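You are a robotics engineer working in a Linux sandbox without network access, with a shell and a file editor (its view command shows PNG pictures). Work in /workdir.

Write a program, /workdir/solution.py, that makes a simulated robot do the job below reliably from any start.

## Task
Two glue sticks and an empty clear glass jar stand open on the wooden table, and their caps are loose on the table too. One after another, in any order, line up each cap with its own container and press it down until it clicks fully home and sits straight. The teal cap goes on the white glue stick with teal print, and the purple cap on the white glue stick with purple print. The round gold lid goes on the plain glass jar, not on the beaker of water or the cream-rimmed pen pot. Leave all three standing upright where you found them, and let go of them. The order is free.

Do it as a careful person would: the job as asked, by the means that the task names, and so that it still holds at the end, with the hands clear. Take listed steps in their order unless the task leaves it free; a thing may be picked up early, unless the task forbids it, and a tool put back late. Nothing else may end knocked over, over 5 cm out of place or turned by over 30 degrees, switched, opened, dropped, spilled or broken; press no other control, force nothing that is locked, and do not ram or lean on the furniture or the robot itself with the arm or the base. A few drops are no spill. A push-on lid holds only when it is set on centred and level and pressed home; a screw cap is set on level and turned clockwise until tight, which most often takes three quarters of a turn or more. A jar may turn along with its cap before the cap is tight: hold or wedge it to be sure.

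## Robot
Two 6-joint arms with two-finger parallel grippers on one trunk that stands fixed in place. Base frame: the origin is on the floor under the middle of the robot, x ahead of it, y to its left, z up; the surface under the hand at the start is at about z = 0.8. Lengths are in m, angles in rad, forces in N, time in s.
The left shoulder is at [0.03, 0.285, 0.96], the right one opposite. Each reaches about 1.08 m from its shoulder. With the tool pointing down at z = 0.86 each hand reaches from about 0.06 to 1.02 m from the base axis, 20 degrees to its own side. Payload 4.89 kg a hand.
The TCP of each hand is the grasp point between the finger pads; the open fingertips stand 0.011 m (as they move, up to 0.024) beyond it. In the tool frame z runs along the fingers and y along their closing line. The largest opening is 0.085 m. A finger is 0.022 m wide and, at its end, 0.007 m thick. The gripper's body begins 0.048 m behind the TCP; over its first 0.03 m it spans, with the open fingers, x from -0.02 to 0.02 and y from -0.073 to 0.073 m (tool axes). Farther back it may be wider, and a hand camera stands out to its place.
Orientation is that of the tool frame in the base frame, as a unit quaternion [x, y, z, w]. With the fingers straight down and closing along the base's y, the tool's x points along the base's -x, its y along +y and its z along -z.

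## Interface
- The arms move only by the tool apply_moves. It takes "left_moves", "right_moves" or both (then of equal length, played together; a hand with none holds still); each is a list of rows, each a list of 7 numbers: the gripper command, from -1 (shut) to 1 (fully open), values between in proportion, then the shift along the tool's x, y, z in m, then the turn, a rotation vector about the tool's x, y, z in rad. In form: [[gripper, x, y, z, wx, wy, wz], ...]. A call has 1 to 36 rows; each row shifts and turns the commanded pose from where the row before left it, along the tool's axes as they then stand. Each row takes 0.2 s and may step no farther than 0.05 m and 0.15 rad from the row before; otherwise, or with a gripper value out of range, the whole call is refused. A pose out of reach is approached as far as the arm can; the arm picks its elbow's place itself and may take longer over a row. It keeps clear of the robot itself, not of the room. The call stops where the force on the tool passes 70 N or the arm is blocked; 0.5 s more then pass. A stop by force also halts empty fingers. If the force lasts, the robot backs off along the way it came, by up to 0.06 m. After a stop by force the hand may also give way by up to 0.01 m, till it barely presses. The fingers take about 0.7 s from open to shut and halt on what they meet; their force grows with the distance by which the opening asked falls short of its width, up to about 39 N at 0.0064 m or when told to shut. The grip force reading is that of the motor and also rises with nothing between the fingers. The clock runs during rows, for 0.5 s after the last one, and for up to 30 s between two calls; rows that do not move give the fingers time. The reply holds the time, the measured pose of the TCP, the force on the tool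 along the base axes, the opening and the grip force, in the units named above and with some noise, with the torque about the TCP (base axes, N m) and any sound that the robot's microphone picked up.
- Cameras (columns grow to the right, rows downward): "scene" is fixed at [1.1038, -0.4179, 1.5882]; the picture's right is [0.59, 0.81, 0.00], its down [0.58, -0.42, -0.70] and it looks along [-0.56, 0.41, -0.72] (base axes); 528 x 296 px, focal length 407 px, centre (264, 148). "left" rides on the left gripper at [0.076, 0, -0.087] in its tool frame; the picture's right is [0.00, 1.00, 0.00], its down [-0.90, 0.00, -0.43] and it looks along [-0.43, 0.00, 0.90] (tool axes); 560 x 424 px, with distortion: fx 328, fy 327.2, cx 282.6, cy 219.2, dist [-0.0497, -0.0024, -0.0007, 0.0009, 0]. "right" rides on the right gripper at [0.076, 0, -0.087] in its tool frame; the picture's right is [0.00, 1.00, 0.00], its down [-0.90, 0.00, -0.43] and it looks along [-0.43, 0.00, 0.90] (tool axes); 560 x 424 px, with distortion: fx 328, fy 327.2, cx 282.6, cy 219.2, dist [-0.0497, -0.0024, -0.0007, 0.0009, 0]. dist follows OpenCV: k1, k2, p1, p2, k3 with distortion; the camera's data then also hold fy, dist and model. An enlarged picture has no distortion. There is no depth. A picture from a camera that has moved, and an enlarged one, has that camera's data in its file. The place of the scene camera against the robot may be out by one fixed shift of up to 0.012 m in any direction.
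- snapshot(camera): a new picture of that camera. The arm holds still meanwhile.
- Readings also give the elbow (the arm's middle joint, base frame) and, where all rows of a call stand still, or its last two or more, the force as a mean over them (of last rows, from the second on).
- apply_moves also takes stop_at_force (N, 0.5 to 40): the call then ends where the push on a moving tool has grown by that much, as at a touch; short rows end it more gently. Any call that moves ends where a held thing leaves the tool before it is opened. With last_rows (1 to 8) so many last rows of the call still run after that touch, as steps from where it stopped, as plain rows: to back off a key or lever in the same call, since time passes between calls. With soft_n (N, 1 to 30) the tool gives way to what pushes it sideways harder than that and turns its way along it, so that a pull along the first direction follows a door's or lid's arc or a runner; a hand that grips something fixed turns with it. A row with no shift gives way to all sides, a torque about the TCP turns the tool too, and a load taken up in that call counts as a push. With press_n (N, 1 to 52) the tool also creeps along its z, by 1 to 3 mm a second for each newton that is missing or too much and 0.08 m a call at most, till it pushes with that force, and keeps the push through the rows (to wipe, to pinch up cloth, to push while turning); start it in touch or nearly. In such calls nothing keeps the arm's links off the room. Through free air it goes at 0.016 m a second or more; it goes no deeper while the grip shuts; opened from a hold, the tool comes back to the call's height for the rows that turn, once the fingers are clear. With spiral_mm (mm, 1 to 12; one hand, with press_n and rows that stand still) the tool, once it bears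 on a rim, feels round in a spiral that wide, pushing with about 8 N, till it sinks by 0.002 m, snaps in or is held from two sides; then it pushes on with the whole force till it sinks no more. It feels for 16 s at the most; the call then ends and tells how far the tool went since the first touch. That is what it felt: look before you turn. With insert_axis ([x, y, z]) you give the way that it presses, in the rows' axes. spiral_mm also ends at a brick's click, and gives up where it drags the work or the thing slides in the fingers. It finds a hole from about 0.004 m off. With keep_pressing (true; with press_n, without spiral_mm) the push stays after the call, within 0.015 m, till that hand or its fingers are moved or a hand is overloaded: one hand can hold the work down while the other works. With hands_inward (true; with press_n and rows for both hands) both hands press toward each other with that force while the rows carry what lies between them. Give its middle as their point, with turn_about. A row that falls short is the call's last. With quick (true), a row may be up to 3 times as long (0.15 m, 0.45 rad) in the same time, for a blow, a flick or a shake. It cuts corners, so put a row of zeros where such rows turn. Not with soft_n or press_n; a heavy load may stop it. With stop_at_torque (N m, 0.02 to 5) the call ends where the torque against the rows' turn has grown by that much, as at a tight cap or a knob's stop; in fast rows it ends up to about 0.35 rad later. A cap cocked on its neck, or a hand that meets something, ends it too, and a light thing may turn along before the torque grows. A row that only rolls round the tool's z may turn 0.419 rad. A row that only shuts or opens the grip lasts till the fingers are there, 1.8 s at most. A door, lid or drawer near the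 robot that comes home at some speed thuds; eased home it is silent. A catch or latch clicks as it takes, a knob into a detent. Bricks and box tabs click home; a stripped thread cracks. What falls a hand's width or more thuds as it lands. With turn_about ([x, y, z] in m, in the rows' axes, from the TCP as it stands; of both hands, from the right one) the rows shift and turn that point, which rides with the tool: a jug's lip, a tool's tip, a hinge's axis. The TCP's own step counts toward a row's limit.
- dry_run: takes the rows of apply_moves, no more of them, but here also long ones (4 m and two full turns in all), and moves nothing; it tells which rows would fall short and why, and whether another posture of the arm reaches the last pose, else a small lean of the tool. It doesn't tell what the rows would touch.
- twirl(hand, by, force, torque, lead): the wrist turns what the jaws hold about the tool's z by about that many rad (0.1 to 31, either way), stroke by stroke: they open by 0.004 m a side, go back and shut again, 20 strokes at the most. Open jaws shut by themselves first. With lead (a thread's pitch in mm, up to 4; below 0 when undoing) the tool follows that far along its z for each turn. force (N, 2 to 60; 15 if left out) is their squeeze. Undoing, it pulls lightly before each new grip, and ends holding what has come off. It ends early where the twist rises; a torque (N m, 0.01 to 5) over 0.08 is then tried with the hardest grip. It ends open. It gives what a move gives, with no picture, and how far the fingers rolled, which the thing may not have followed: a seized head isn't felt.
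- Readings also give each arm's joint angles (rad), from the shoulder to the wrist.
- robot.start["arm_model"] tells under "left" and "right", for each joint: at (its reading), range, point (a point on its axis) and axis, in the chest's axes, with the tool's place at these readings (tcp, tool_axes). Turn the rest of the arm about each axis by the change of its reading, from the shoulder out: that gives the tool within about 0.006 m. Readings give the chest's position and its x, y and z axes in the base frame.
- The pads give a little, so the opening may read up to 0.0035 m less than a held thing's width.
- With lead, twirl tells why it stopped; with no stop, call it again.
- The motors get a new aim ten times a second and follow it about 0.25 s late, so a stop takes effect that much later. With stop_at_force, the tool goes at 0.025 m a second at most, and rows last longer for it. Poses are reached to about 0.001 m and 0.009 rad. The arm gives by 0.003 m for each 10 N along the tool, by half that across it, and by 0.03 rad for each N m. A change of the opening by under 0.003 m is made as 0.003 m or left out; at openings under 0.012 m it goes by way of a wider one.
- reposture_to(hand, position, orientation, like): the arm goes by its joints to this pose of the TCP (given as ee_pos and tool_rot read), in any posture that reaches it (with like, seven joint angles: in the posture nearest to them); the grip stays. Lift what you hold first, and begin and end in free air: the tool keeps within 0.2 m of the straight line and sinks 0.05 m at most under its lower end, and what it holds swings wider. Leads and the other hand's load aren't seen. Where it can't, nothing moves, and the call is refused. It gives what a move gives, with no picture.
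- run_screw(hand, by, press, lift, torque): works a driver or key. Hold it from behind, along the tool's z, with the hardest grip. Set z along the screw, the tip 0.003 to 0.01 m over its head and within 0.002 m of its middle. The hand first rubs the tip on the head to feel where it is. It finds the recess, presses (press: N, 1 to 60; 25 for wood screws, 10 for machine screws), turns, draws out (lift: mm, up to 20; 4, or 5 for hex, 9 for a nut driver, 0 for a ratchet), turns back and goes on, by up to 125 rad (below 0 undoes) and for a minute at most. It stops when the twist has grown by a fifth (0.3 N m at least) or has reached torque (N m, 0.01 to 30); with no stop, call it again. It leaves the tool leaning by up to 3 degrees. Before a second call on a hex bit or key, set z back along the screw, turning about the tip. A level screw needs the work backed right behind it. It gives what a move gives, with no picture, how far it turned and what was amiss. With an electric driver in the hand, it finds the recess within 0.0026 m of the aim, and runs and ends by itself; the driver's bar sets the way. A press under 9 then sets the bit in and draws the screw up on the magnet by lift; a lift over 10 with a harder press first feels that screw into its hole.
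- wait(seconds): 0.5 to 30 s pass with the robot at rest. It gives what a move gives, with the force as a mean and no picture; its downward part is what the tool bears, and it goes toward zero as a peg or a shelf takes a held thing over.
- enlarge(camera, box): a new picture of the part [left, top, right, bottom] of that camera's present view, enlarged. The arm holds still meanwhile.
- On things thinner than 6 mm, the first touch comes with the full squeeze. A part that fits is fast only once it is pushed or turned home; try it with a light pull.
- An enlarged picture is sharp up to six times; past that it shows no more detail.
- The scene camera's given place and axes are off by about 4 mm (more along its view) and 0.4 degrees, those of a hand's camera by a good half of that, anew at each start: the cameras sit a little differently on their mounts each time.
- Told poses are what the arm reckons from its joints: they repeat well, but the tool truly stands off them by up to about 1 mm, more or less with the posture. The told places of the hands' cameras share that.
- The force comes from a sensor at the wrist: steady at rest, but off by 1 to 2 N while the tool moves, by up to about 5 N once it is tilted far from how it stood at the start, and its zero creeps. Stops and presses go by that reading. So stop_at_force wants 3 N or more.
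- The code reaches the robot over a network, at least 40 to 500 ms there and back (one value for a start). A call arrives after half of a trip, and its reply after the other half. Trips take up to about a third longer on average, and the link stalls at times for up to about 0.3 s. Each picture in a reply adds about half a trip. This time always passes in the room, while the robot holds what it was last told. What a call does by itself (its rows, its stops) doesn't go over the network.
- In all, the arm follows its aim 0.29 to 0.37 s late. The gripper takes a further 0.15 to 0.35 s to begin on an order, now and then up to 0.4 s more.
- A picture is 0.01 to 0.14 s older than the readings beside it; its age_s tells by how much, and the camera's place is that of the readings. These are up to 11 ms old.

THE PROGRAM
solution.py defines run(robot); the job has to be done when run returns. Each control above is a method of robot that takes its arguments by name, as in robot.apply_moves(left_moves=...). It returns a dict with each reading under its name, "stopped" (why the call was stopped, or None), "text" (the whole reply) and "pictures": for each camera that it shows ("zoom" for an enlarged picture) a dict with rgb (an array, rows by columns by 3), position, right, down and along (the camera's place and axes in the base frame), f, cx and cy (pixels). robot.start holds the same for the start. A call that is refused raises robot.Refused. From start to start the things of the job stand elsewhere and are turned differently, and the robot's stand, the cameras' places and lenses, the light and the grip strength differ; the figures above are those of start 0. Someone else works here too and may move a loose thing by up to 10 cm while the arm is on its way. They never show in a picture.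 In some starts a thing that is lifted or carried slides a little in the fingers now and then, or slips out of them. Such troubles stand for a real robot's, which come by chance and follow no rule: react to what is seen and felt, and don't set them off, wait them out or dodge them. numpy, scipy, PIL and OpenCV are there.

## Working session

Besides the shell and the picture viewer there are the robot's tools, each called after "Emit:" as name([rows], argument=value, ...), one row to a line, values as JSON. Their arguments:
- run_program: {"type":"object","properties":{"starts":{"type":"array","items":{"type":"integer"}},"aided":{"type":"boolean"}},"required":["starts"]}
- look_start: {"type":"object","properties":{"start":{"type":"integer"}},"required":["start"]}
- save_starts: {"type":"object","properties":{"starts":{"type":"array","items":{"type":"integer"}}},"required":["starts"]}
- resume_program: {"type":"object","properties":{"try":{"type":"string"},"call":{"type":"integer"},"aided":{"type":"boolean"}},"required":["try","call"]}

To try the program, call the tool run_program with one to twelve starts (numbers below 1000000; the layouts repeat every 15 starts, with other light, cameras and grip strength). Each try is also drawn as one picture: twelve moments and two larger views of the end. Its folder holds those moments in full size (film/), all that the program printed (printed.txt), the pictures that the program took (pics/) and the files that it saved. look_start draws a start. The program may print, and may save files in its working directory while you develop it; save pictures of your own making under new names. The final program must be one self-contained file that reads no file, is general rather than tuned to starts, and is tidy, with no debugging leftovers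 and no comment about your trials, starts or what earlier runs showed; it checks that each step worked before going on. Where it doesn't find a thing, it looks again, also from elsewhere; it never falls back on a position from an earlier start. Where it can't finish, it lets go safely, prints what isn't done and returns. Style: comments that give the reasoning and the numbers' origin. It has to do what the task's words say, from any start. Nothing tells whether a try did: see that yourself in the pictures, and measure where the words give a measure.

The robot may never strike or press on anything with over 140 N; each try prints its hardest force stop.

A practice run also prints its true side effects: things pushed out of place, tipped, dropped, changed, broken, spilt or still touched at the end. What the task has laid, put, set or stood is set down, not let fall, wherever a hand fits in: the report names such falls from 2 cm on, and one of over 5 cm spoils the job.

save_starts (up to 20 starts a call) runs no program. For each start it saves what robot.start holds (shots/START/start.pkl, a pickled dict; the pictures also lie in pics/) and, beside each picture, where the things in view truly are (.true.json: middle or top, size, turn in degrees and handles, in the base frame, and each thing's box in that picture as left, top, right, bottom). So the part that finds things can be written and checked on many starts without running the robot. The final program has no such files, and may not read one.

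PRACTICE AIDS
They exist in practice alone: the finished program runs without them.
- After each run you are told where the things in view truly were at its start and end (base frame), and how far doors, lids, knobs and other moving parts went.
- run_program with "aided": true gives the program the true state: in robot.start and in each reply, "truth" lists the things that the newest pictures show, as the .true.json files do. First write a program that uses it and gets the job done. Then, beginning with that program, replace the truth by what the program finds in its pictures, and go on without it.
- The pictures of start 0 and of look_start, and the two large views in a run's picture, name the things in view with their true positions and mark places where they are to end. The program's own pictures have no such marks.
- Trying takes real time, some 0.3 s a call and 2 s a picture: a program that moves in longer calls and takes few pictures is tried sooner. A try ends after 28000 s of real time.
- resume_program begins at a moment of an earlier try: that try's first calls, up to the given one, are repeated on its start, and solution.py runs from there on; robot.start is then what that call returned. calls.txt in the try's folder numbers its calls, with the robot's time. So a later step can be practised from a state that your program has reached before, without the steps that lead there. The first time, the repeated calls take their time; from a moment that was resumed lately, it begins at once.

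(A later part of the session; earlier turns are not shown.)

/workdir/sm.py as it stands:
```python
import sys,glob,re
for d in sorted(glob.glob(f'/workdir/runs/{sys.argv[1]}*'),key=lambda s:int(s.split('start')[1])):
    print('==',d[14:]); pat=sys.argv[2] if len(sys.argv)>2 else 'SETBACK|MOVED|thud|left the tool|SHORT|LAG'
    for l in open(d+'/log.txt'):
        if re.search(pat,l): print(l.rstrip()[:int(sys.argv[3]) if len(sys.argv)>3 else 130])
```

Emit:
run_program(starts=[2], aided=true)

```text
start 2: the program ran to its end; ended at 351 s after 180 calls; force stops 0; side effects: none; picture: runs/017_start2/film.png
truly, at the start (base frame, m): glue stick middle [0.646, -0.074, 0.844], turned 129.0 degrees; glue stick middle [0.605, -0.151, 0.844], turned 28.0 degrees; button jar middle [0.777, 0.046, 0.852], turned -177.0 degrees; trigger middle [0.674, -0.613, 0.95], turned to -0.0 degrees (shut 0.0, open 17.0); wooden clapper middle [0.679, -0.488, 0.821], turned -42.0 degrees; filling cup middle [0.548, -0.527, 0.847], turned 45.0 degrees; silicone iron rest middle [0.799, -0.41, 0.803], turned -45.0 degrees; water sprayer middle [0.665, -0.631, 0.897], turned -115.0 degrees; glue stick cap middle [0.537, -0.141, 0.817], turned -135.0 degrees; glue stick cap middle [0.658, -0.021, 0.817], turned -135.0 degrees
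truly, at the end (base frame, m): glue stick middle [0.646, -0.074, 0.844], turned 129.0 degrees; glue stick middle [0.605, -0.151, 0.844], turned 28.0 degrees; button jar middle [0.777, 0.046, 0.852], turned -177.0 degrees; glue stick cap middle [0.605, -0.151, 0.88], turned -139.0 degrees; glue stick cap middle [0.646, -0.074, 0.88], turned -167.0 degrees; lid middle [0.777, 0.046, 0.907], turned -146.0 degrees; wooden clapper middle [0.679, -0.488, 0.821], turned -42.0 degrees; silicone iron rest middle [0.799, -0.41, 0.803], turned -45.0 degrees; filling cup middle [0.548, -0.527, 0.847], turned 45.0 degrees
truly, parts that move: trigger turns from 0 (shut) to 17 (open) degrees: -0 at the start, -0 to -0 on the way, -0 at the end; spray button slides from 0 (shut) to 5 (open) mm: -0 at the start, -0 to -0 on the way, -0 at the end; steam dial turns from 0 (shut) to 120 (open) degrees: 0 at the start, 0 to 0 on the way, 0 at the end; filler flap turns from 0 (shut) to 125 (open) degrees: 0 at the start, 0 to 0 on the way, 0 at the end; heat dial turns from 0 (shut) to 270 (open) degrees: 0 at the start, 0 to 0 on the way, 0 at the end
The jar is shut.
The teal glue stick is shut.
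The purple glue stick is shut.
```

```bash
cd /workdir && python3 sm.py 017 'SETBACK|MOVED|HEARD|STOP|SHORT|rests|under|seat|plan' 330
```

```text
== 017_start2
[63] plan left lean 0.12 swing 0.0
[84] plan left lean 0.12 swing 0.0
[112]  under 14 0.47 [-0.02  0.19  0.17] lean 0.122
[119]   STOP stopped in row 18 (left hand): the force on the tool changed by as much as was asked; the commanded pose now lies on the row's line, as far along as the tool got F [0.1 0.  0.8]
[119]   rests 96.0 [0. 0. 0.] [0.1 0.  0.8]
[131]    seat 17 0.55 [ 0.01  0.02 -0.3 ] [ 2. -2.]
[142]   HEARD snap
[153]    seat 19 0.49 [0.24 0.1  0.76] [5. 6.]
[158]    seat 21 0.6 [-0.04  0.17  0.05] [-1. -1.]
[158] plan right lean 0.0 swing 0.5
[162] SHORT [-2.7 -1.7 -2.3] 0.014422017616845586
[180] plan right lean 0.0 swing 0.5
[206]  under 29 0.51 [-0.02 -0.25  0.02] lean 0.002
[216]   STOP stopped in row 31 (right hand): the force on the tool changed by as much as was asked; the commanded pose now lies on the row's line, as far along as the tool got F [ 0.7 -0.3  1.3]
[216]   rests 64.1 [0. 0. 0.] [ 0.7 -0.3  1.3]
[225]    seat 32 0.54 [-0.16  0.28  0.71] [0. 0.]
[239]   HEARD snap
[252]    seat 34 0.57 [-0.01 -0.03  0.04] [0. 0.]
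[256]    seat 36 0.55 [ 0.04 -0.01  0.27] [0. 0.]
[256] plan right lean 0.0 swing 0.0
[273] plan right lean 0.0 swing 0.0
[299]  under 44 0.51 [-0.16  0.13 -0.18] lean -0.0
[309]   STOP stopped in row 31 (right hand): the force on the tool changed by as much as was asked; the commanded pose now lies on the row's line, as far along as the tool got F [-0.4 -0.5  1.2]
[309]   rests 63.0 [0. 0. 0.] [-0.4 -0.5  1.2]
[317]    seat 47 0.55 [ 0.02 -0.03  1.63] [0. 0.]
[333]   HEARD snap
[347]    seat 49 0.58 [-0.   -0.01  0.28] [0. 0.]
[351]    seat 51 0.56 [-0.03  0.01  0.32] [0. 0.]
```

Emit:
run_program(starts=[3,4,5,6,7,8,9,10,11,12,13,14], aided=true)

```text
start 3: the program ran to its end; ended at 332 s after 181 calls; force stops 0; side effects: none; picture: runs/018_start3/film.png
truly, at the start (base frame, m): glue stick middle [0.865, 0.021, 0.844], turned 144.0 degrees; glue stick middle [0.612, -0.218, 0.844], turned 107.0 degrees; button jar middle [0.744, 0.153, 0.852], turned -6.0 degrees; glue stick cap middle [0.537, -0.071, 0.817], turned -135.0 degrees; filling cup middle [0.548, -0.456, 0.847], turned 45.0 degrees; wooden clapper middle [0.679, -0.417, 0.821], turned -42.0 degrees; trigger middle [0.674, -0.542, 0.95], turned to -0.0 degrees (shut 0.0, open 17.0); glue stick cap middle [0.658, 0.049, 0.817], turned -135.0 degrees; silicone iron rest middle [0.799, -0.339, 0.803], turned -45.0 degrees; water sprayer middle [0.665, -0.56, 0.897], turned -115.0 degrees
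truly, at the end (base frame, m): glue stick middle [0.865, 0.02, 0.844], turned 144.0 degrees; glue stick middle [0.613, -0.218, 0.844], turned 107.0 degrees; button jar middle [0.744, 0.153, 0.852], turned -6.0 degrees; glue stick cap middle [0.613, -0.218, 0.88], turned -151.0 degrees; wooden clapper middle [0.679, -0.417, 0.821], turned -42.0 degrees; filling cup middle [0.548, -0.456, 0.847], turned 45.0 degrees; trigger middle [0.674, -0.542, 0.95], turned to -0.0 degrees (shut 0.0, open 17.0); silicone iron rest middle [0.799, -0.339, 0.803], turned -45.0 degrees; water sprayer middle [0.665, -0.56, 0.897], turned -115.0 degrees; glue stick cap middle [0.865, 0.02, 0.88], turned -129.0 degrees; lid middle [0.744, 0.153, 0.907], turned -144.0 degrees
truly, parts that move: trigger turns from 0 (shut) to 17 (open) degrees: -0 at the start, -0 to -0 on the way, -0 at the end; spray button slides from 0 (shut) to 5 (open) mm: -0 at the start, -0 to -0 on the way, -0 at the end; steam dial turns from 0 (shut) to 120 (open) degrees: 0 at the start, 0 to 0 on the way, 0 at the end; heat dial turns from 0 (shut) to 270 (open) degrees: 0 at the start, 0 to 0 on the way, 0 at the end; filler flap turns from 0 (shut) to 125 (open) degrees: 0 at the start, 0 to 0 on the way, 0 at the end
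The jar is shut.
The teal glue stick is shut.
The purple glue stick is shut.

start 4: the program ran to its end; ended at 310 s after 179 calls; force stops 0; side effects: none; picture: runs/018_start4/film.png
truly, at the start (base frame, m): glue stick middle [0.651, -0.101, 0.844], turned 100.0 degrees; glue stick middle [0.573, -0.295, 0.844], turned -92.0 degrees; button jar middle [0.749, 0.083, 0.852], turned -123.0 degrees; glue stick cap middle [0.537, -0.141, 0.817], turned -135.0 degrees; glue stick cap middle [0.658, -0.021, 0.817], turned -135.0 degrees; filling cup middle [0.548, -0.527, 0.847], turned 45.0 degrees; wooden clapper middle [0.679, -0.488, 0.821], turned -42.0 degrees; trigger middle [0.674, -0.613, 0.95], turned to -0.0 degrees (shut 0.0, open 17.0); silicone iron rest middle [0.799, -0.41, 0.803], turned -45.0 degrees
truly, at the end (base frame, m): glue stick middle [0.651, -0.101, 0.844], turned 100.0 degrees; glue stick middle [0.574, -0.295, 0.844], turned -92.0 degrees; button jar middle [0.749, 0.083, 0.852], turned -123.0 degrees; glue stick cap middle [0.574, -0.295, 0.88], turned -152.0 degrees; glue stick cap middle [0.651, -0.101, 0.88], turned -155.0 degrees; filling cup middle [0.548, -0.527, 0.847], turned 45.0 degrees; wooden clapper middle [0.679, -0.488, 0.821], turned -42.0 degrees; trigger middle [0.674, -0.613, 0.95], turned to -0.0 degrees (shut 0.0, open 17.0); silicone iron rest middle [0.799, -0.41, 0.803], turned -45.0 degrees; water sprayer middle [0.665, -0.631, 0.897], turned -115.0 degrees
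truly, parts that move: trigger turns from 0 (shut) to 17 (open) degrees: -0 at the start, -0 to -0 on the way, -0 at the end; spray button slides from 0 (shut) to 5 (open) mm: -0 at the start, -0 to -0 on the way, -0 at the end; steam dial turns from 0 (shut) to 120 (open) degrees: 0 at the start, 0 to 0 on the way, 0 at the end; heat dial turns from 0 (shut) to 270 (open) degrees: 0 at the start, 0 to 0 on the way, 0 at the end; filler flap turns from 0 (shut) to 125 (open) degrees: 0 at the start, 0 to 0 on the way, 0 at the end
The jar is shut.
The teal glue stick is shut.
The purple glue stick is shut.

start 5: the program ran to its end; ended at 300 s after 175 calls; force stops 0; side effects: none; picture: runs/018_start5/film.png
truly, at the start (base frame, m): glue stick middle [0.531, -0.095, 0.844], turned 83.0 degrees; glue stick middle [0.629, -0.171, 0.844], turned -112.0 degrees; button jar middle [0.768, -0.065, 0.852], turned -42.0 degrees; glue stick cap middle [0.502, -0.177, 0.817], turned -135.0 degrees; glue stick cap middle [0.622, -0.057, 0.817], turned -135.0 degrees; filling cup middle [0.513, -0.562, 0.847], turned 45.0 degrees; wooden clapper middle [0.643, -0.523, 0.821], turned -42.0 degrees; silicone iron rest middle [0.764, -0.445, 0.803], turned -45.0 degrees; lid middle [0.891, 0.127, 0.813], turned -135.0 degrees
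truly, at the end (base frame, m): glue stick middle [0.531, -0.095, 0.844], turned 83.0 degrees; glue stick middle [0.629, -0.171, 0.844], turned -112.0 degrees; button jar middle [0.768, -0.065, 0.852], turned -42.0 degrees; glue stick cap middle [0.629, -0.171, 0.88], turned -140.0 degrees; glue stick cap middle [0.531, -0.095, 0.88], turned -134.0 degrees; lid middle [0.768, -0.065, 0.907], turned -152.0 degrees; silicone iron rest middle [0.764, -0.445, 0.803], turned -45.0 degrees
truly, parts that move: spray button slides from 0 (shut) to 5 (open) mm: -0 at the start, -0 to -0 on the way, -0 at the end; steam dial turns from 0 (shut) to 120 (open) degrees: 0 at the start, 0 to 0 on the way, 0 at the end; filler flap turns from 0 (shut) to 125 (open) degrees: 0 at the start, 0 to 0 on the way, 0 at the end; heat dial turns from 0 (shut) to 270 (open) degrees: 0 at the start, 0 to 0 on the way, 0 at the end; grey power button slides from 0 (shut) to 2 (open) mm: -0 at the start, -0 to -0 on the way, -0 at the end
The jar is shut.
The teal glue stick is shut.
The purple glue stick is shut.

start 6: the program ran to its end; ended at 390 s after 198 calls; force stops 0; side effects: none; picture: runs/018_start6/film.png
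truly, at the start (base frame, m): glue stick middle [0.875, -0.025, 0.844], turned -169.0 degrees; glue stick middle [0.602, -0.252, 0.844], turned 167.0 degrees; button jar middle [0.827, 0.115, 0.852], turned 101.0 degrees; glue stick cap middle [0.573, -0.106, 0.817], turned -135.0 degrees; glue stick cap middle [0.693, 0.014, 0.817], turned -135.0 degrees; filling cup middle [0.583, -0.491, 0.847], turned 45.0 degrees
truly, at the end (base frame, m): glue stick middle [0.875, -0.026, 0.844], turned -169.0 degrees; glue stick middle [0.602, -0.252, 0.844], turned 167.0 degrees; button jar middle [0.827, 0.114, 0.852], turned 101.0 degrees; glue stick cap middle [0.602, -0.252, 0.88], turned -149.0 degrees; filling cup middle [0.583, -0.491, 0.847], turned 45.0 degrees; wooden clapper middle [0.714, -0.453, 0.821], turned -42.0 degrees; trigger middle [0.709, -0.578, 0.95], turned to -0.0 degrees (shut 0.0, open 17.0); silicone iron rest middle [0.834, -0.375, 0.803], turned -45.0 degrees; water sprayer middle [0.701, -0.596, 0.897], turned -115.0 degrees; glue stick cap middle [0.875, -0.026, 0.88], turned -143.0 degrees
truly, parts that move: trigger turns from 0 (shut) to 17 (open) degrees: -0 at the start, -0 to -0 on the way, -0 at the end; spray button slides from 0 (shut) to 5 (open) mm: -0 at the start, -0 to -0 on the way, -0 at the end; steam dial turns from 0 (shut) to 120 (open) degrees: 0 at the start, 0 to 0 on the way, 0 at the end; filler flap turns from 0 (shut) to 125 (open) degrees: 0 at the start, 0 to 0 on the way, 0 at the end; heat dial turns from 0 (shut) to 270 (open) degrees: 0 at the start, 0 to 0 on the way, 0 at the end; grey power button slides from 0 (shut) to 2 (open) mm: -0 at the start, -0 to -0 on the way, -0 at the end
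The jar is shut.
The teal glue stick is shut.
The purple glue stick is shut.

start 7: the program ran to its end; ended at 452 s after 217 calls; force stops 0; side effects: none; picture: runs/018_start7/film.png
truly, at the start (base frame, m): glue stick middle [0.936, -0.041, 0.844], turned 132.0 degrees; glue stick middle [0.604, -0.349, 0.844], turned 131.0 degrees; button jar middle [0.857, 0.058, 0.852], turned -59.0 degrees; glue stick cap middle [0.573, -0.177, 0.817], turned -135.0 degrees; filling cup middle [0.583, -0.562, 0.847], turned 45.0 degrees; wooden clapper middle [0.714, -0.523, 0.821], turned -42.0 degrees; silicone iron rest middle [0.834, -0.445, 0.803], turned -45.0 degrees; glue stick cap middle [0.693, -0.056, 0.817], turned -135.0 degrees; water sprayer middle [0.701, -0.666, 0.897], turned -115.0 degrees
truly, at the end (base frame, m): glue stick middle [0.936, -0.041, 0.844], turned 132.0 degrees; glue stick middle [0.604, -0.349, 0.844], turned 131.0 degrees; button jar middle [0.857, 0.058, 0.852], turned -59.0 degrees; glue stick cap middle [0.711, -0.257, 0.813], turned -25.0 degrees; wooden clapper middle [0.714, -0.523, 0.821], turned -42.0 degrees; silicone iron rest middle [0.834, -0.445, 0.803], turned -45.0 degrees; filling cup middle [0.583, -0.562, 0.847], turned 45.0 degrees; glue stick cap middle [0.936, -0.041, 0.88], turned -113.0 degrees; lid middle [0.857, 0.058, 0.907], turned -103.0 degrees
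truly, parts that move: spray button slides from 0 (shut) to 5 (open) mm: -0 at the start, -0 to -0 on the way, -0 at the end; filler flap turns from 0 (shut) to 125 (open) degrees: 0 at the start, 0 to 0 on the way, 0 at the end; steam dial turns from 0 (shut) to 120 (open) degrees: 0 at the start, 0 to 0 on the way, 0 at the end; heat dial turns from 0 (shut) to 270 (open) degrees: 0 at the start, 0 to 0 on the way, 0 at the end
The jar is shut.
The teal glue stick is shut.
Setback: the purple cap left the fingers.
Setback: the purple cap is not near where it was.
Setback: the purple glue stick or its cover is not to be seen.
Not done: the purple cap is not home on the purple glue stick.

start 8: the program ran to its end; ended at 307 s after 180 calls; force stops 0; side effects: none; picture: runs/018_start8/film.png
truly, at the start (base frame, m): glue stick middle [0.73, -0.178, 0.844], turned 89.0 degrees; glue stick middle [0.42, -0.288, 0.844], turned 173.0 degrees; button jar middle [0.827, 0.058, 0.852], turned 148.0 degrees; trigger middle [0.674, -0.613, 0.95], turned to -0.0 degrees (shut 0.0, open 17.0); filling cup middle [0.548, -0.527, 0.847], turned 45.0 degrees; wooden clapper middle [0.679, -0.488, 0.821], turned -42.0 degrees; water sprayer middle [0.665, -0.631, 0.897], turned -115.0 degrees; silicone iron rest middle [0.799, -0.41, 0.803], turned -45.0 degrees; glue stick cap middle [0.658, -0.021, 0.817], turned -135.0 degrees; glue stick cap middle [0.537, -0.141, 0.817], turned -135.0 degrees; lid middle [0.926, 0.163, 0.813], turned -135.0 degrees
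truly, at the end (base frame, m): glue stick middle [0.73, -0.178, 0.844], turned 89.0 degrees; glue stick middle [0.42, -0.289, 0.844], turned 173.0 degrees; button jar middle [0.827, 0.058, 0.852], turned 148.0 degrees; glue stick cap middle [0.42, -0.289, 0.88], turned -145.0 degrees; filling cup middle [0.548, -0.527, 0.847], turned 45.0 degrees; glue stick cap middle [0.73, -0.178, 0.88], turned -149.0 degrees; wooden clapper middle [0.679, -0.488, 0.821], turned -42.0 degrees; water sprayer middle [0.665, -0.631, 0.897], turned -115.0 degrees
truly, parts that move: trigger turns from 0 (shut) to 17 (open) degrees: -0 at the start, -0 to -0 on the way, -0 at the end; spray button slides from 0 (shut) to 5 (open) mm: -0 at the start, -0 to -0 on the way, -0 at the end; steam dial turns from 0 (shut) to 120 (open) degrees: 0 at the start, 0 to 0 on the way, 0 at the end; heat dial turns from 0 (shut) to 270 (open) degrees: 0 at the start, 0 to 0 on the way, 0 at the end; filler flap turns from 0 (shut) to 125 (open) degrees: 0 at the start, 0 to 0 on the way, 0 at the end; grey power button slides from 0 (shut) to 2 (open) mm: -0 at the start, -0 to -0 on the way, -0 at the end
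The jar is shut.
The teal glue stick is shut.
The purple glue stick is shut.

start 9: the program ran to its end; ended at 330 s after 174 calls; force stops 0; side effects: none; picture: runs/018_start9/film.png
truly, at the start (base frame, m): glue stick middle [0.742, 0.035, 0.844], turned 2.0 degrees; glue stick middle [0.588, -0.332, 0.844], turned 76.0 degrees; button jar middle [0.736, -0.148, 0.852], turned -109.0 degrees; filling cup middle [0.548, -0.597, 0.847], turned 45.0 degrees; glue stick cap middle [0.537, -0.212, 0.817], turned -135.0 degrees; wooden clapper middle [0.679, -0.558, 0.821], turned -42.0 degrees; trigger middle [0.674, -0.684, 0.95], turned to -0.0 degrees (shut 0.0, open 17.0); water sprayer middle [0.665, -0.702, 0.897], turned -115.0 degrees; silicone iron rest middle [0.799, -0.481, 0.803], turned -45.0 degrees; glue stick cap middle [0.658, -0.092, 0.817], turned -135.0 degrees
truly, at the end (base frame, m): glue stick middle [0.742, 0.035, 0.844], turned 2.0 degrees; glue stick middle [0.588, -0.331, 0.844], turned 76.0 degrees; button jar middle [0.736, -0.148, 0.852], turned -109.0 degrees; glue stick cap middle [0.588, -0.331, 0.88], turned -148.0 degrees; lid middle [0.736, -0.148, 0.907], turned -154.0 degrees; filling cup middle [0.548, -0.597, 0.847], turned 45.0 degrees; wooden clapper middle [0.679, -0.558, 0.821], turned -42.0 degrees; silicone iron rest middle [0.799, -0.481, 0.803], turned -45.0 degrees; trigger middle [0.674, -0.684, 0.95], turned to -0.0 degrees (shut 0.0, open 17.0); water sprayer middle [0.665, -0.702, 0.897], turned -115.0 degrees
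truly, parts that move: trigger turns from 0 (shut) to 17 (open) degrees: -0 at the start, -0 to -0 on the way, -0 at the end; spray button slides from 0 (shut) to 5 (open) mm: -0 at the start, -0 to -0 on the way, -0 at the end; steam dial turns from 0 (shut) to 120 (open) degrees: 0 at the start, 0 to 0 on the way, 0 at the end; heat dial turns from 0 (shut) to 270 (open) degrees: 0 at the start, 0 to 0 on the way, 0 at the end; filler flap turns from 0 (shut) to 125 (open) degrees: 0 at the start, 0 to 0 on the way, 0 at the end
The jar is shut.
The teal glue stick is shut.
The purple glue stick is shut.

start 10: the program ran to its end; ended at 350 s after 176 calls; force stops 0; side effects: none; picture: runs/018_start10/film.png
truly, at the start (base frame, m): glue stick middle [0.583, -0.078, 0.844], turned -162.0 degrees; glue stick middle [0.548, -0.233, 0.844], turned -119.0 degrees; button jar middle [0.836, 0.093, 0.852], turned -115.0 degrees; trigger middle [0.674, -0.613, 0.95], turned to -0.0 degrees (shut 0.0, open 17.0); filling cup middle [0.548, -0.527, 0.847], turned 45.0 degrees; wooden clapper middle [0.679, -0.488, 0.821], turned -42.0 degrees; glue stick cap middle [0.658, -0.021, 0.817], turned -135.0 degrees; water sprayer middle [0.665, -0.631, 0.897], turned -115.0 degrees; silicone iron rest middle [0.799, -0.41, 0.803], turned -45.0 degrees; glue stick cap middle [0.537, -0.141, 0.817], turned -135.0 degrees
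truly, at the end (base frame, m): glue stick middle [0.583, -0.079, 0.844], turned -162.0 degrees; glue stick middle [0.548, -0.233, 0.844], turned -119.0 degrees; button jar middle [0.836, 0.093, 0.852], turned -115.0 degrees; glue stick cap middle [0.548, -0.233, 0.88], turned -159.0 degrees; glue stick cap middle [0.583, -0.079, 0.88], turned -136.0 degrees; filling cup middle [0.548, -0.527, 0.847], turned 45.0 degrees; wooden clapper middle [0.679, -0.488, 0.821], turned -42.0 degrees; silicone iron rest middle [0.799, -0.41, 0.803], turned -45.0 degrees; trigger middle [0.674, -0.613, 0.95], turned to -0.0 degrees (shut 0.0, open 17.0); water sprayer middle [0.665, -0.631, 0.897], turned -115.0 degrees
truly, parts that move: trigger turns from 0 (shut) to 17 (open) degrees: -0 at the start, -0 to -0 on the way, -0 at the end; spray button slides from 0 (shut) to 5 (open) mm: -0 at the start, -0 to -0 on the way, -0 at the end; steam dial turns from 0 (shut) to 120 (open) degrees: 0 at the start, 0 to 0 on the way, 0 at the end; heat dial turns from 0 (shut) to 270 (open) degrees: 0 at the start, 0 to 0 on the way, 0 at the end; filler flap turns from 0 (shut) to 125 (open) degrees: 0 at the start, 0 to 0 on the way, 0 at the end
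The jar is shut.
The teal glue stick is shut.
The purple glue stick is shut.

start 11: the program ran to its end; ended at 450 s after 222 calls; force stops 0; side effects: none; picture: runs/018_start11/film.png
truly, at the start (base frame, m): glue stick middle [0.76, -0.152, 0.844], turned -107.0 degrees; glue stick middle [0.562, -0.061, 0.844], turned -81.0 degrees; button jar middle [0.743, -0.057, 0.852], turned 36.0 degrees; glue stick cap middle [0.502, -0.177, 0.817], turned -135.0 degrees; glue stick cap middle [0.622, -0.056, 0.817], turned -135.0 degrees; filling cup middle [0.513, -0.562, 0.847], turned 45.0 degrees; trigger middle [0.638, -0.648, 0.95], turned to -0.0 degrees (shut 0.0, open 17.0); wooden clapper middle [0.644, -0.523, 0.821], turned -42.0 degrees
truly, at the end (base frame, m): glue stick middle [0.76, -0.152, 0.844], turned -107.0 degrees; glue stick middle [0.563, -0.061, 0.844], turned -81.0 degrees; button jar middle [0.743, -0.057, 0.852], turned 36.0 degrees; glue stick cap middle [0.563, -0.061, 0.88], turned -118.0 degrees; lid middle [0.743, -0.057, 0.907], turned -151.0 degrees; glue stick cap middle [0.621, -0.053, 0.817], turned -132.0 degrees; filler flap middle [1.01, -0.178, 0.914], turned to 0.0 degrees (shut 0.0, open 125.0); spray button middle [1.02, -0.172, 0.943], slid to -0.0 (shut 0.0, open 0.005); steam dial middle [1.036, -0.161, 0.945], turned to 0.0 degrees (shut 0.0, open 120.0)
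truly, parts that move: trigger turns from 0 (shut) to 17 (open) degrees: -0 at the start, -0 to -0 on the way, -0 at the end; spray button slides from 0 (shut) to 5 (open) mm: -0 at the start, -0 to -0 on the way, -0 at the end; steam dial turns from 0 (shut) to 120 (open) degrees: 0 at the start, 0 to 0 on the way, 0 at the end; filler flap turns from 0 (shut) to 125 (open) degrees: 0 at the start, 0 to 0 on the way, 0 at the end; heat dial turns from 0 (shut) to 270 (open) degrees: 0 at the start, 0 to 0 on the way, 0 at the end; grey power button slides from 0 (shut) to 2 (open) mm: -0 at the start, -0 to -0 on the way, -0 at the end
The jar is shut.
Setback: the teal cap sits badly in the fingers.
Setback: the purple cap left the fingers.
Setback: the teal cap sits badly in the fingers.
The purple glue stick is shut.
Setback: the teal cap sits badly in the fingers.
Not done: the teal cap is not home on the teal glue stick.

start 12: the program ran to its end; ended at 342 s after 181 calls; force stops 0; side effects: none; picture: runs/018_start12/film.png
truly, at the start (base frame, m): glue stick middle [0.767, 0.023, 0.844], turned 81.0 degrees; glue stick middle [0.885, -0.115, 0.844], turned -27.0 degrees; button jar middle [0.801, 0.095, 0.852], turned -48.0 degrees; glue stick cap middle [0.608, -0.141, 0.817], turned -135.0 degrees; glue stick cap middle [0.728, -0.021, 0.817], turned -135.0 degrees; filling cup middle [0.619, -0.527, 0.847], turned 45.0 degrees; wooden clapper middle [0.75, -0.488, 0.821], turned -42.0 degrees
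truly, at the end (base frame, m): glue stick middle [0.767, 0.023, 0.844], turned 81.0 degrees; glue stick middle [0.885, -0.115, 0.844], turned -27.0 degrees; button jar middle [0.801, 0.095, 0.852], turned -48.0 degrees; glue stick cap middle [0.885, -0.115, 0.88], turned -139.0 degrees; glue stick cap middle [0.767, 0.023, 0.88], turned 89.0 degrees; spray button middle [1.126, -0.136, 0.943], slid to -0.0 (shut 0.0, open 0.005); filler flap middle [1.116, -0.143, 0.914], turned to 0.0 degrees (shut 0.0, open 125.0); lid middle [0.801, 0.095, 0.907], turned -172.0 degrees; steam dial middle [1.143, -0.126, 0.945], turned to 0.0 degrees (shut 0.0, open 120.0); heat dial middle [1.192, -0.094, 0.885], turned to 0.0 degrees (shut 0.0, open 270.0); silicone iron rest middle [0.87, -0.41, 0.803], turned -45.0 degrees; iron middle [1.18, -0.102, 0.88], turned -147.0 degrees; grey power button middle [1.252, -0.058, 0.931], slid to -0.0 (shut 0.0, open 0.002); wool pressing mat middle [1.205, -0.139, 0.81], turned -135.0 degrees; cream muslin middle [1.219, -0.143, 0.817], its own corners [[1.242, 0.034, 0.817], [1.046, -0.171, 0.817], [1.198, -0.315, 0.817], [1.389, -0.117, 0.817]], 100% lying open; towel middle [1.215, -0.143, 0.802], its own corners [[1.299, 0.254, 0.802], [0.822, -0.227, 0.802], [1.129, -0.541, 0.802], [1.609, -0.057, 0.802]], 100% lying open
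truly, parts that move: spray button slides from 0 (shut) to 5 (open) mm: -0 at the start, -0 to -0 on the way, -0 at the end; filler flap turns from 0 (shut) to 125 (open) degrees: 0 at the start, 0 to 0 on the way, 0 at the end; steam dial turns from 0 (shut) to 120 (open) degrees: 0 at the start, 0 to 0 on the way, 0 at the end; trigger turns from 0 (shut) to 17 (open) degrees: -0 at the start, -0 to -0 on the way, -0 at the end; heat dial turns from 0 (shut) to 270 (open) degrees: 0 at the start, 0 to 0 on the way, 0 at the end; grey power button slides from 0 (shut) to 2 (open) mm: -0 at the start, -0 to -0 on the way, -0 at the end
The jar is shut.
The teal glue stick is shut.
The purple glue stick is shut.

start 13: the program ran to its end; ended at 321 s after 182 calls; force stops 0; side effects: none; picture: runs/018_start13/film.png
truly, at the start (base frame, m): glue stick middle [0.682, -0.068, 0.844], turned 162.0 degrees; glue stick middle [0.397, -0.399, 0.844], turned -160.0 degrees; button jar middle [0.68, -0.194, 0.852], turned -112.0 degrees; glue stick cap middle [0.622, -0.056, 0.817], turned -135.0 degrees; glue stick cap middle [0.502, -0.177, 0.817], turned -135.0 degrees; filling cup middle [0.513, -0.562, 0.847], turned 45.0 degrees; trigger middle [0.638, -0.648, 0.95], turned to -0.0 degrees (shut 0.0, open 17.0); wooden clapper middle [0.644, -0.523, 0.821], turned -42.0 degrees; silicone iron rest middle [0.764, -0.445, 0.803], turned -45.0 degrees; lid middle [0.891, 0.127, 0.813], turned -135.0 degrees; water sprayer middle [0.63, -0.666, 0.897], turned -115.0 degrees
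truly, at the end (base frame, m): glue stick middle [0.682, -0.068, 0.844], turned 162.0 degrees; glue stick middle [0.397, -0.4, 0.844], turned -160.0 degrees; button jar middle [0.68, -0.194, 0.852], turned -112.0 degrees; glue stick cap middle [0.397, -0.4, 0.88], turned -160.0 degrees; filling cup middle [0.513, -0.562, 0.847], turned 45.0 degrees; wooden clapper middle [0.644, -0.523, 0.821], turned -42.0 degrees; trigger middle [0.638, -0.648, 0.95], turned to -0.0 degrees (shut 0.0, open 17.0); water sprayer middle [0.63, -0.666, 0.897], turned -115.0 degrees; lid middle [0.68, -0.194, 0.907], turned -161.0 degrees
truly, parts that move: trigger turns from 0 (shut) to 17 (open) degrees: -0 at the start, -0 to -0 on the way, -0 at the end; filler flap turns from 0 (shut) to 125 (open) degrees: 0 at the start, 0 to 0 on the way, 0 at the end; heat dial turns from 0 (shut) to 270 (open) degrees: 0 at the start, 0 to 0 on the way, 0 at the end; spray button slides from 0 (shut) to 5 (open) mm: -0 at the start, -0 to -0 on the way, -0 at the end; steam dial turns from 0 (shut) to 120 (open) degrees: 0 at the start, 0 to 0 on the way, 0 at the end; grey power button slides from 0 (shut) to 2 (open) mm: -0 at the start, -0 to -0 on the way, -0 at the end
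The jar is shut.
The teal glue stick is shut.
The purple glue stick is shut.

start 14: the program ran to its end; ended at 387 s after 199 calls; force stops 0; side effects: none; picture: runs/018_start14/film.png
truly, at the start (base frame, m): glue stick middle [0.541, 0.016, 0.844], turned -31.0 degrees; glue stick middle [0.482, -0.349, 0.844], turned 90.0 degrees; button jar middle [0.675, -0.087, 0.852], turned -127.0 degrees; trigger middle [0.603, -0.613, 0.95], turned to -0.0 degrees (shut 0.0, open 17.0); glue stick cap middle [0.587, -0.021, 0.817], turned -135.0 degrees; wooden clapper middle [0.608, -0.488, 0.821], turned -42.0 degrees; water sprayer middle [0.595, -0.631, 0.897], turned -115.0 degrees; filling cup middle [0.477, -0.527, 0.847], turned 45.0 degrees; silicone iron rest middle [0.728, -0.41, 0.803], turned -45.0 degrees; glue stick cap middle [0.467, -0.141, 0.817], turned -135.0 degrees; lid middle [0.856, 0.163, 0.813], turned -135.0 degrees
truly, at the end (base frame, m): glue stick middle [0.541, 0.016, 0.844], turned -31.0 degrees; glue stick middle [0.482, -0.349, 0.844], turned 90.0 degrees; button jar middle [0.675, -0.087, 0.852], turned -127.0 degrees; lid middle [0.675, -0.087, 0.907], turned -155.0 degrees; glue stick cap middle [0.585, -0.02, 0.817], turned -136.0 degrees; glue stick cap middle [0.482, -0.349, 0.88], turned -160.0 degrees; filler flap middle [0.974, -0.143, 0.914], turned to 0.0 degrees (shut 0.0, open 125.0); spray button middle [0.985, -0.136, 0.943], slid to -0.0 (shut 0.0, open 0.005); steam dial middle [1.001, -0.126, 0.945], turned to 0.0 degrees (shut 0.0, open 120.0)
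truly, parts that move: trigger turns from 0 (shut) to 17 (open) degrees: -0 at the start, -0 to -0 on the way, -0 at the end; spray button slides from 0 (shut) to 5 (open) mm: -0 at the start, -0 to -0 on the way, -0 at the end; steam dial turns from 0 (shut) to 120 (open) degrees: 0 at the start, 0 to 0 on the way, 0 at the end; filler flap turns from 0 (shut) to 125 (open) degrees: 0 at the start, 0 to 0 on the way, 0 at the end; heat dial turns from 0 (shut) to 270 (open) degrees: 0 at the start, 0 to 0 on the way, 0 at the end; grey power button slides from 0 (shut) to 2 (open) mm: -0 at the start, -0 to -0 on the way, -0 at the end
The jar is shut.
Setback: the teal cap sits badly in the fingers.
The purple glue stick is shut.
Setback: the teal cap sits badly in the fingers.
Setback: the teal cap sits badly in the fingers.
Not done: the teal cap is not home on the teal glue stick.
```

```bash
cd /workdir && python3 sm.py 018 'SETBACK|MOVED|thud|left the tool|SHORT' 110
```

```text
== 018_start3
[244] SHORT [ 1.   1.9 -2.2] 0.00692818244575935
== 018_start4
[144] SHORT [-3.7 -1.8 -1.6] 0.01199989200145798
== 018_start5
== 018_start6
== 018_start7
[172] SHORT [ 1.81 -2.35 -0.7 ] 0.010155854405555248
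[305]   HEARD thud
[305]   STOP stopped in row 9 (right hand): the held thing left the tool; the commanded pose is now the measur
[305] SETBACK the purple cap left the fingers
[323] MOVED? purple cap
[338] SETBACK the purple cap is not near where it was
[410] SHORT [-1.3 -1.6 -3.2] 0.010197972740578187
[431] SHORT [-2.83 -2.21 -1.2 ] 0.009611609419913299
[442] SHORT [ 1.9  1.8 -1.7] 0.009380779925499154
[451] SETBACK the purple glue stick or its cover is not to be seen
== 018_start8
== 018_start9
[245] SHORT [-1.9 -1.9  1.6] 0.008944227188975015
== 018_start10
[163] SHORT [-0.2  1.6 -3. ] 0.01199989200145798
== 018_start11
[195] SETBACK the teal cap sits badly in the fingers
[248]   STOP stopped in row 5 (right hand): the held thing left the tool; the commanded pose is now the measur
[248] SETBACK the purple cap left the fingers
[284] SETBACK the teal cap sits badly in the fingers
[430] SETBACK the teal cap sits badly in the fingers
== 018_start12
[247] SHORT [-4.1 -2.5 -1.8] 0.008944227188975015
== 018_start13
[149] SHORT [-3.3 -0.2 -2.3] 0.01199989200145798
== 018_start14
[183] SETBACK the teal cap sits badly in the fingers
[319] SETBACK the teal cap sits badly in the fingers
[369] SETBACK the teal cap sits badly in the fingers
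```

```bash
cd /workdir && cp solution.py sol_v1_dbg.py && python3 sm.py 018 'gauge' 70 | awk '/==/{printf "\n%s ",$2;next}{printf "%s ",$4}'; echo; python3 sm.py 018 'rests' 70 | awk '/==/{printf "\n%s ",$2;next}{printf "%s ",$3}'; echo; grep -E "gauge|grip|slid" runs/018_start11/log.txt | sed -n '8,16p'; grep -E "gauge|grip" runs/018_start14/log.txt | sed -n '5,8p'; grep -B6 -A3 "left the tool" runs/018_start7/log.txt runs/018_start11/log.txt | cut -c1-150 | cut -d- -f2- | grep -v -e learn -e mount -e green
```

```text
018_start3 0.49 0.48 0.46 0.46 0.49 0.5 0.42 0.43 0.41 
018_start4 0.44 0.41 0.37 0.45 0.47 0.45 0.46 0.47 0.45 
018_start5 0.47 0.48 0.46 0.45 0.47 0.45 0.45 0.46 0.43 
018_start6 0.49 0.47 0.47 0.48 0.48 0.5 0.48 0.42 0.45 0.45 
018_start7 0.46 0.51 0.49 0.48 0.49 0.48 0.43 
018_start8 0.43 0.47 0.46 0.47 0.5 0.47 0.46 0.51 0.49 
018_start9 0.48 0.45 0.39 0.48 0.46 0.46 0.46 0.51 0.48 
018_start10 0.5 0.46 0.44 0.43 0.46 0.42 0.43 0.48 0.45 
018_start11 0.48 0.44 0.48 0.27 0.28 0.47 0.24 0.25 0.48 0.5 0.48 0.02 0.03 
018_start12 0.49 0.4 0.47 0.47 0.39 0.35 0.48 0.52 0.51 
018_start13 0.46 0.47 0.44 0.4 0.41 0.39 0.42 0.43 0.4 
018_start14 0.43 0.44 0.45 0.24 0.25 0.49 0.51 0.5 0.26 0.26 0.25 0.26 

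018_start3 95.9 63.5 64.1 
018_start4 95.8 61.9 63.5 
018_start5 96.3 63.1 62.4 
018_start6 99.1 99.0 99.3 99.1 99.2 98.9 98.9 95.5 62.0 61.5 
018_start7 96.1 64.0 
018_start8 96.1 63.5 63.8 
018_start9 94.1 62.4 62.5 
018_start10 96.4 61.9 63.1 
018_start11 95.6 63.9 
018_start12 96.4 62.4 63.0 
018_start13 95.7 63.9 61.7 
018_start14 96.1 63.8 
[195] grip 0.0253 38.9 [-0.48  1.7   2.16]
[195]  gauge 27 0.27 tilt [-19.   0.   0.] 0.0253
[195]  gauge 28 0.28 tilt [-6.  0. -0.] 0.0253
[245] grip 0.0253 38.9 [0.18 1.2  1.78]
[245]  gauge 34 0.47 tilt [-16.  -0.   0.] 0.0253
[245]     slid [-0.13  0.75  0.29] foot [ 0.59  0.75 33.77] z -0.2
[284] grip 0.0253 38.7 [-0.18 -0.22 -0.02]
[284]  gauge 40 0.24 tilt [-42.   0.   1.] 0.0253
[284]  gauge 41 0.25 tilt [-41.   0.   1.] 0.0253
[183] grip 0.0249 26.0 [-1.07  0.35  0.24]
[183]  gauge 27 0.24 tilt [-12.  -0.   0.] 0.0249
[183]  gauge 28 0.25 tilt [-15.   0.   0.] 0.0249
[231] grip 0.0252 26.1 [-0.44 -0.26  0.65]
[300] grip 0.0248 36.2 [-0.65  1.48 -0.91]
[300]       TRUTH glue stick cap (0.572, -0.175, 0.818) 0
[300]  gauge 42 0.43 tilt [-35.   0.   1.] 0.0248
[300]     slid [-0.01  0.09  0.02] foot [ 0.08  0.09 30.83] z 0.04
[305]   HEARD thud
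0.3  
[305] SETBACK the purple cap left the fingers
[308] plan right lean 0.0 swing -0.75
[311]       TRUTH glue stick cap (0.711, -0.257, 0.813) 90
-
[245] grip 0.0253 38.9 [0.18 1.2  1.78]
[245]       TRUTH glue stick cap (0.501, -0.175, 0.818) 0
[245]  gauge 34 0.47 tilt [-16.  -0.   0.] 0.0253
[245]     slid [-0.13  0.75  0.29] foot [ 0.59  0.75 33.77] z -0.2
0.6 
[248] SETBACK the purple cap left the fingers
[252] plan right lean 0.0 swing -0.5
[256]       TRUTH glue stick cap (0.501, -0.176, 0.817) 0
```

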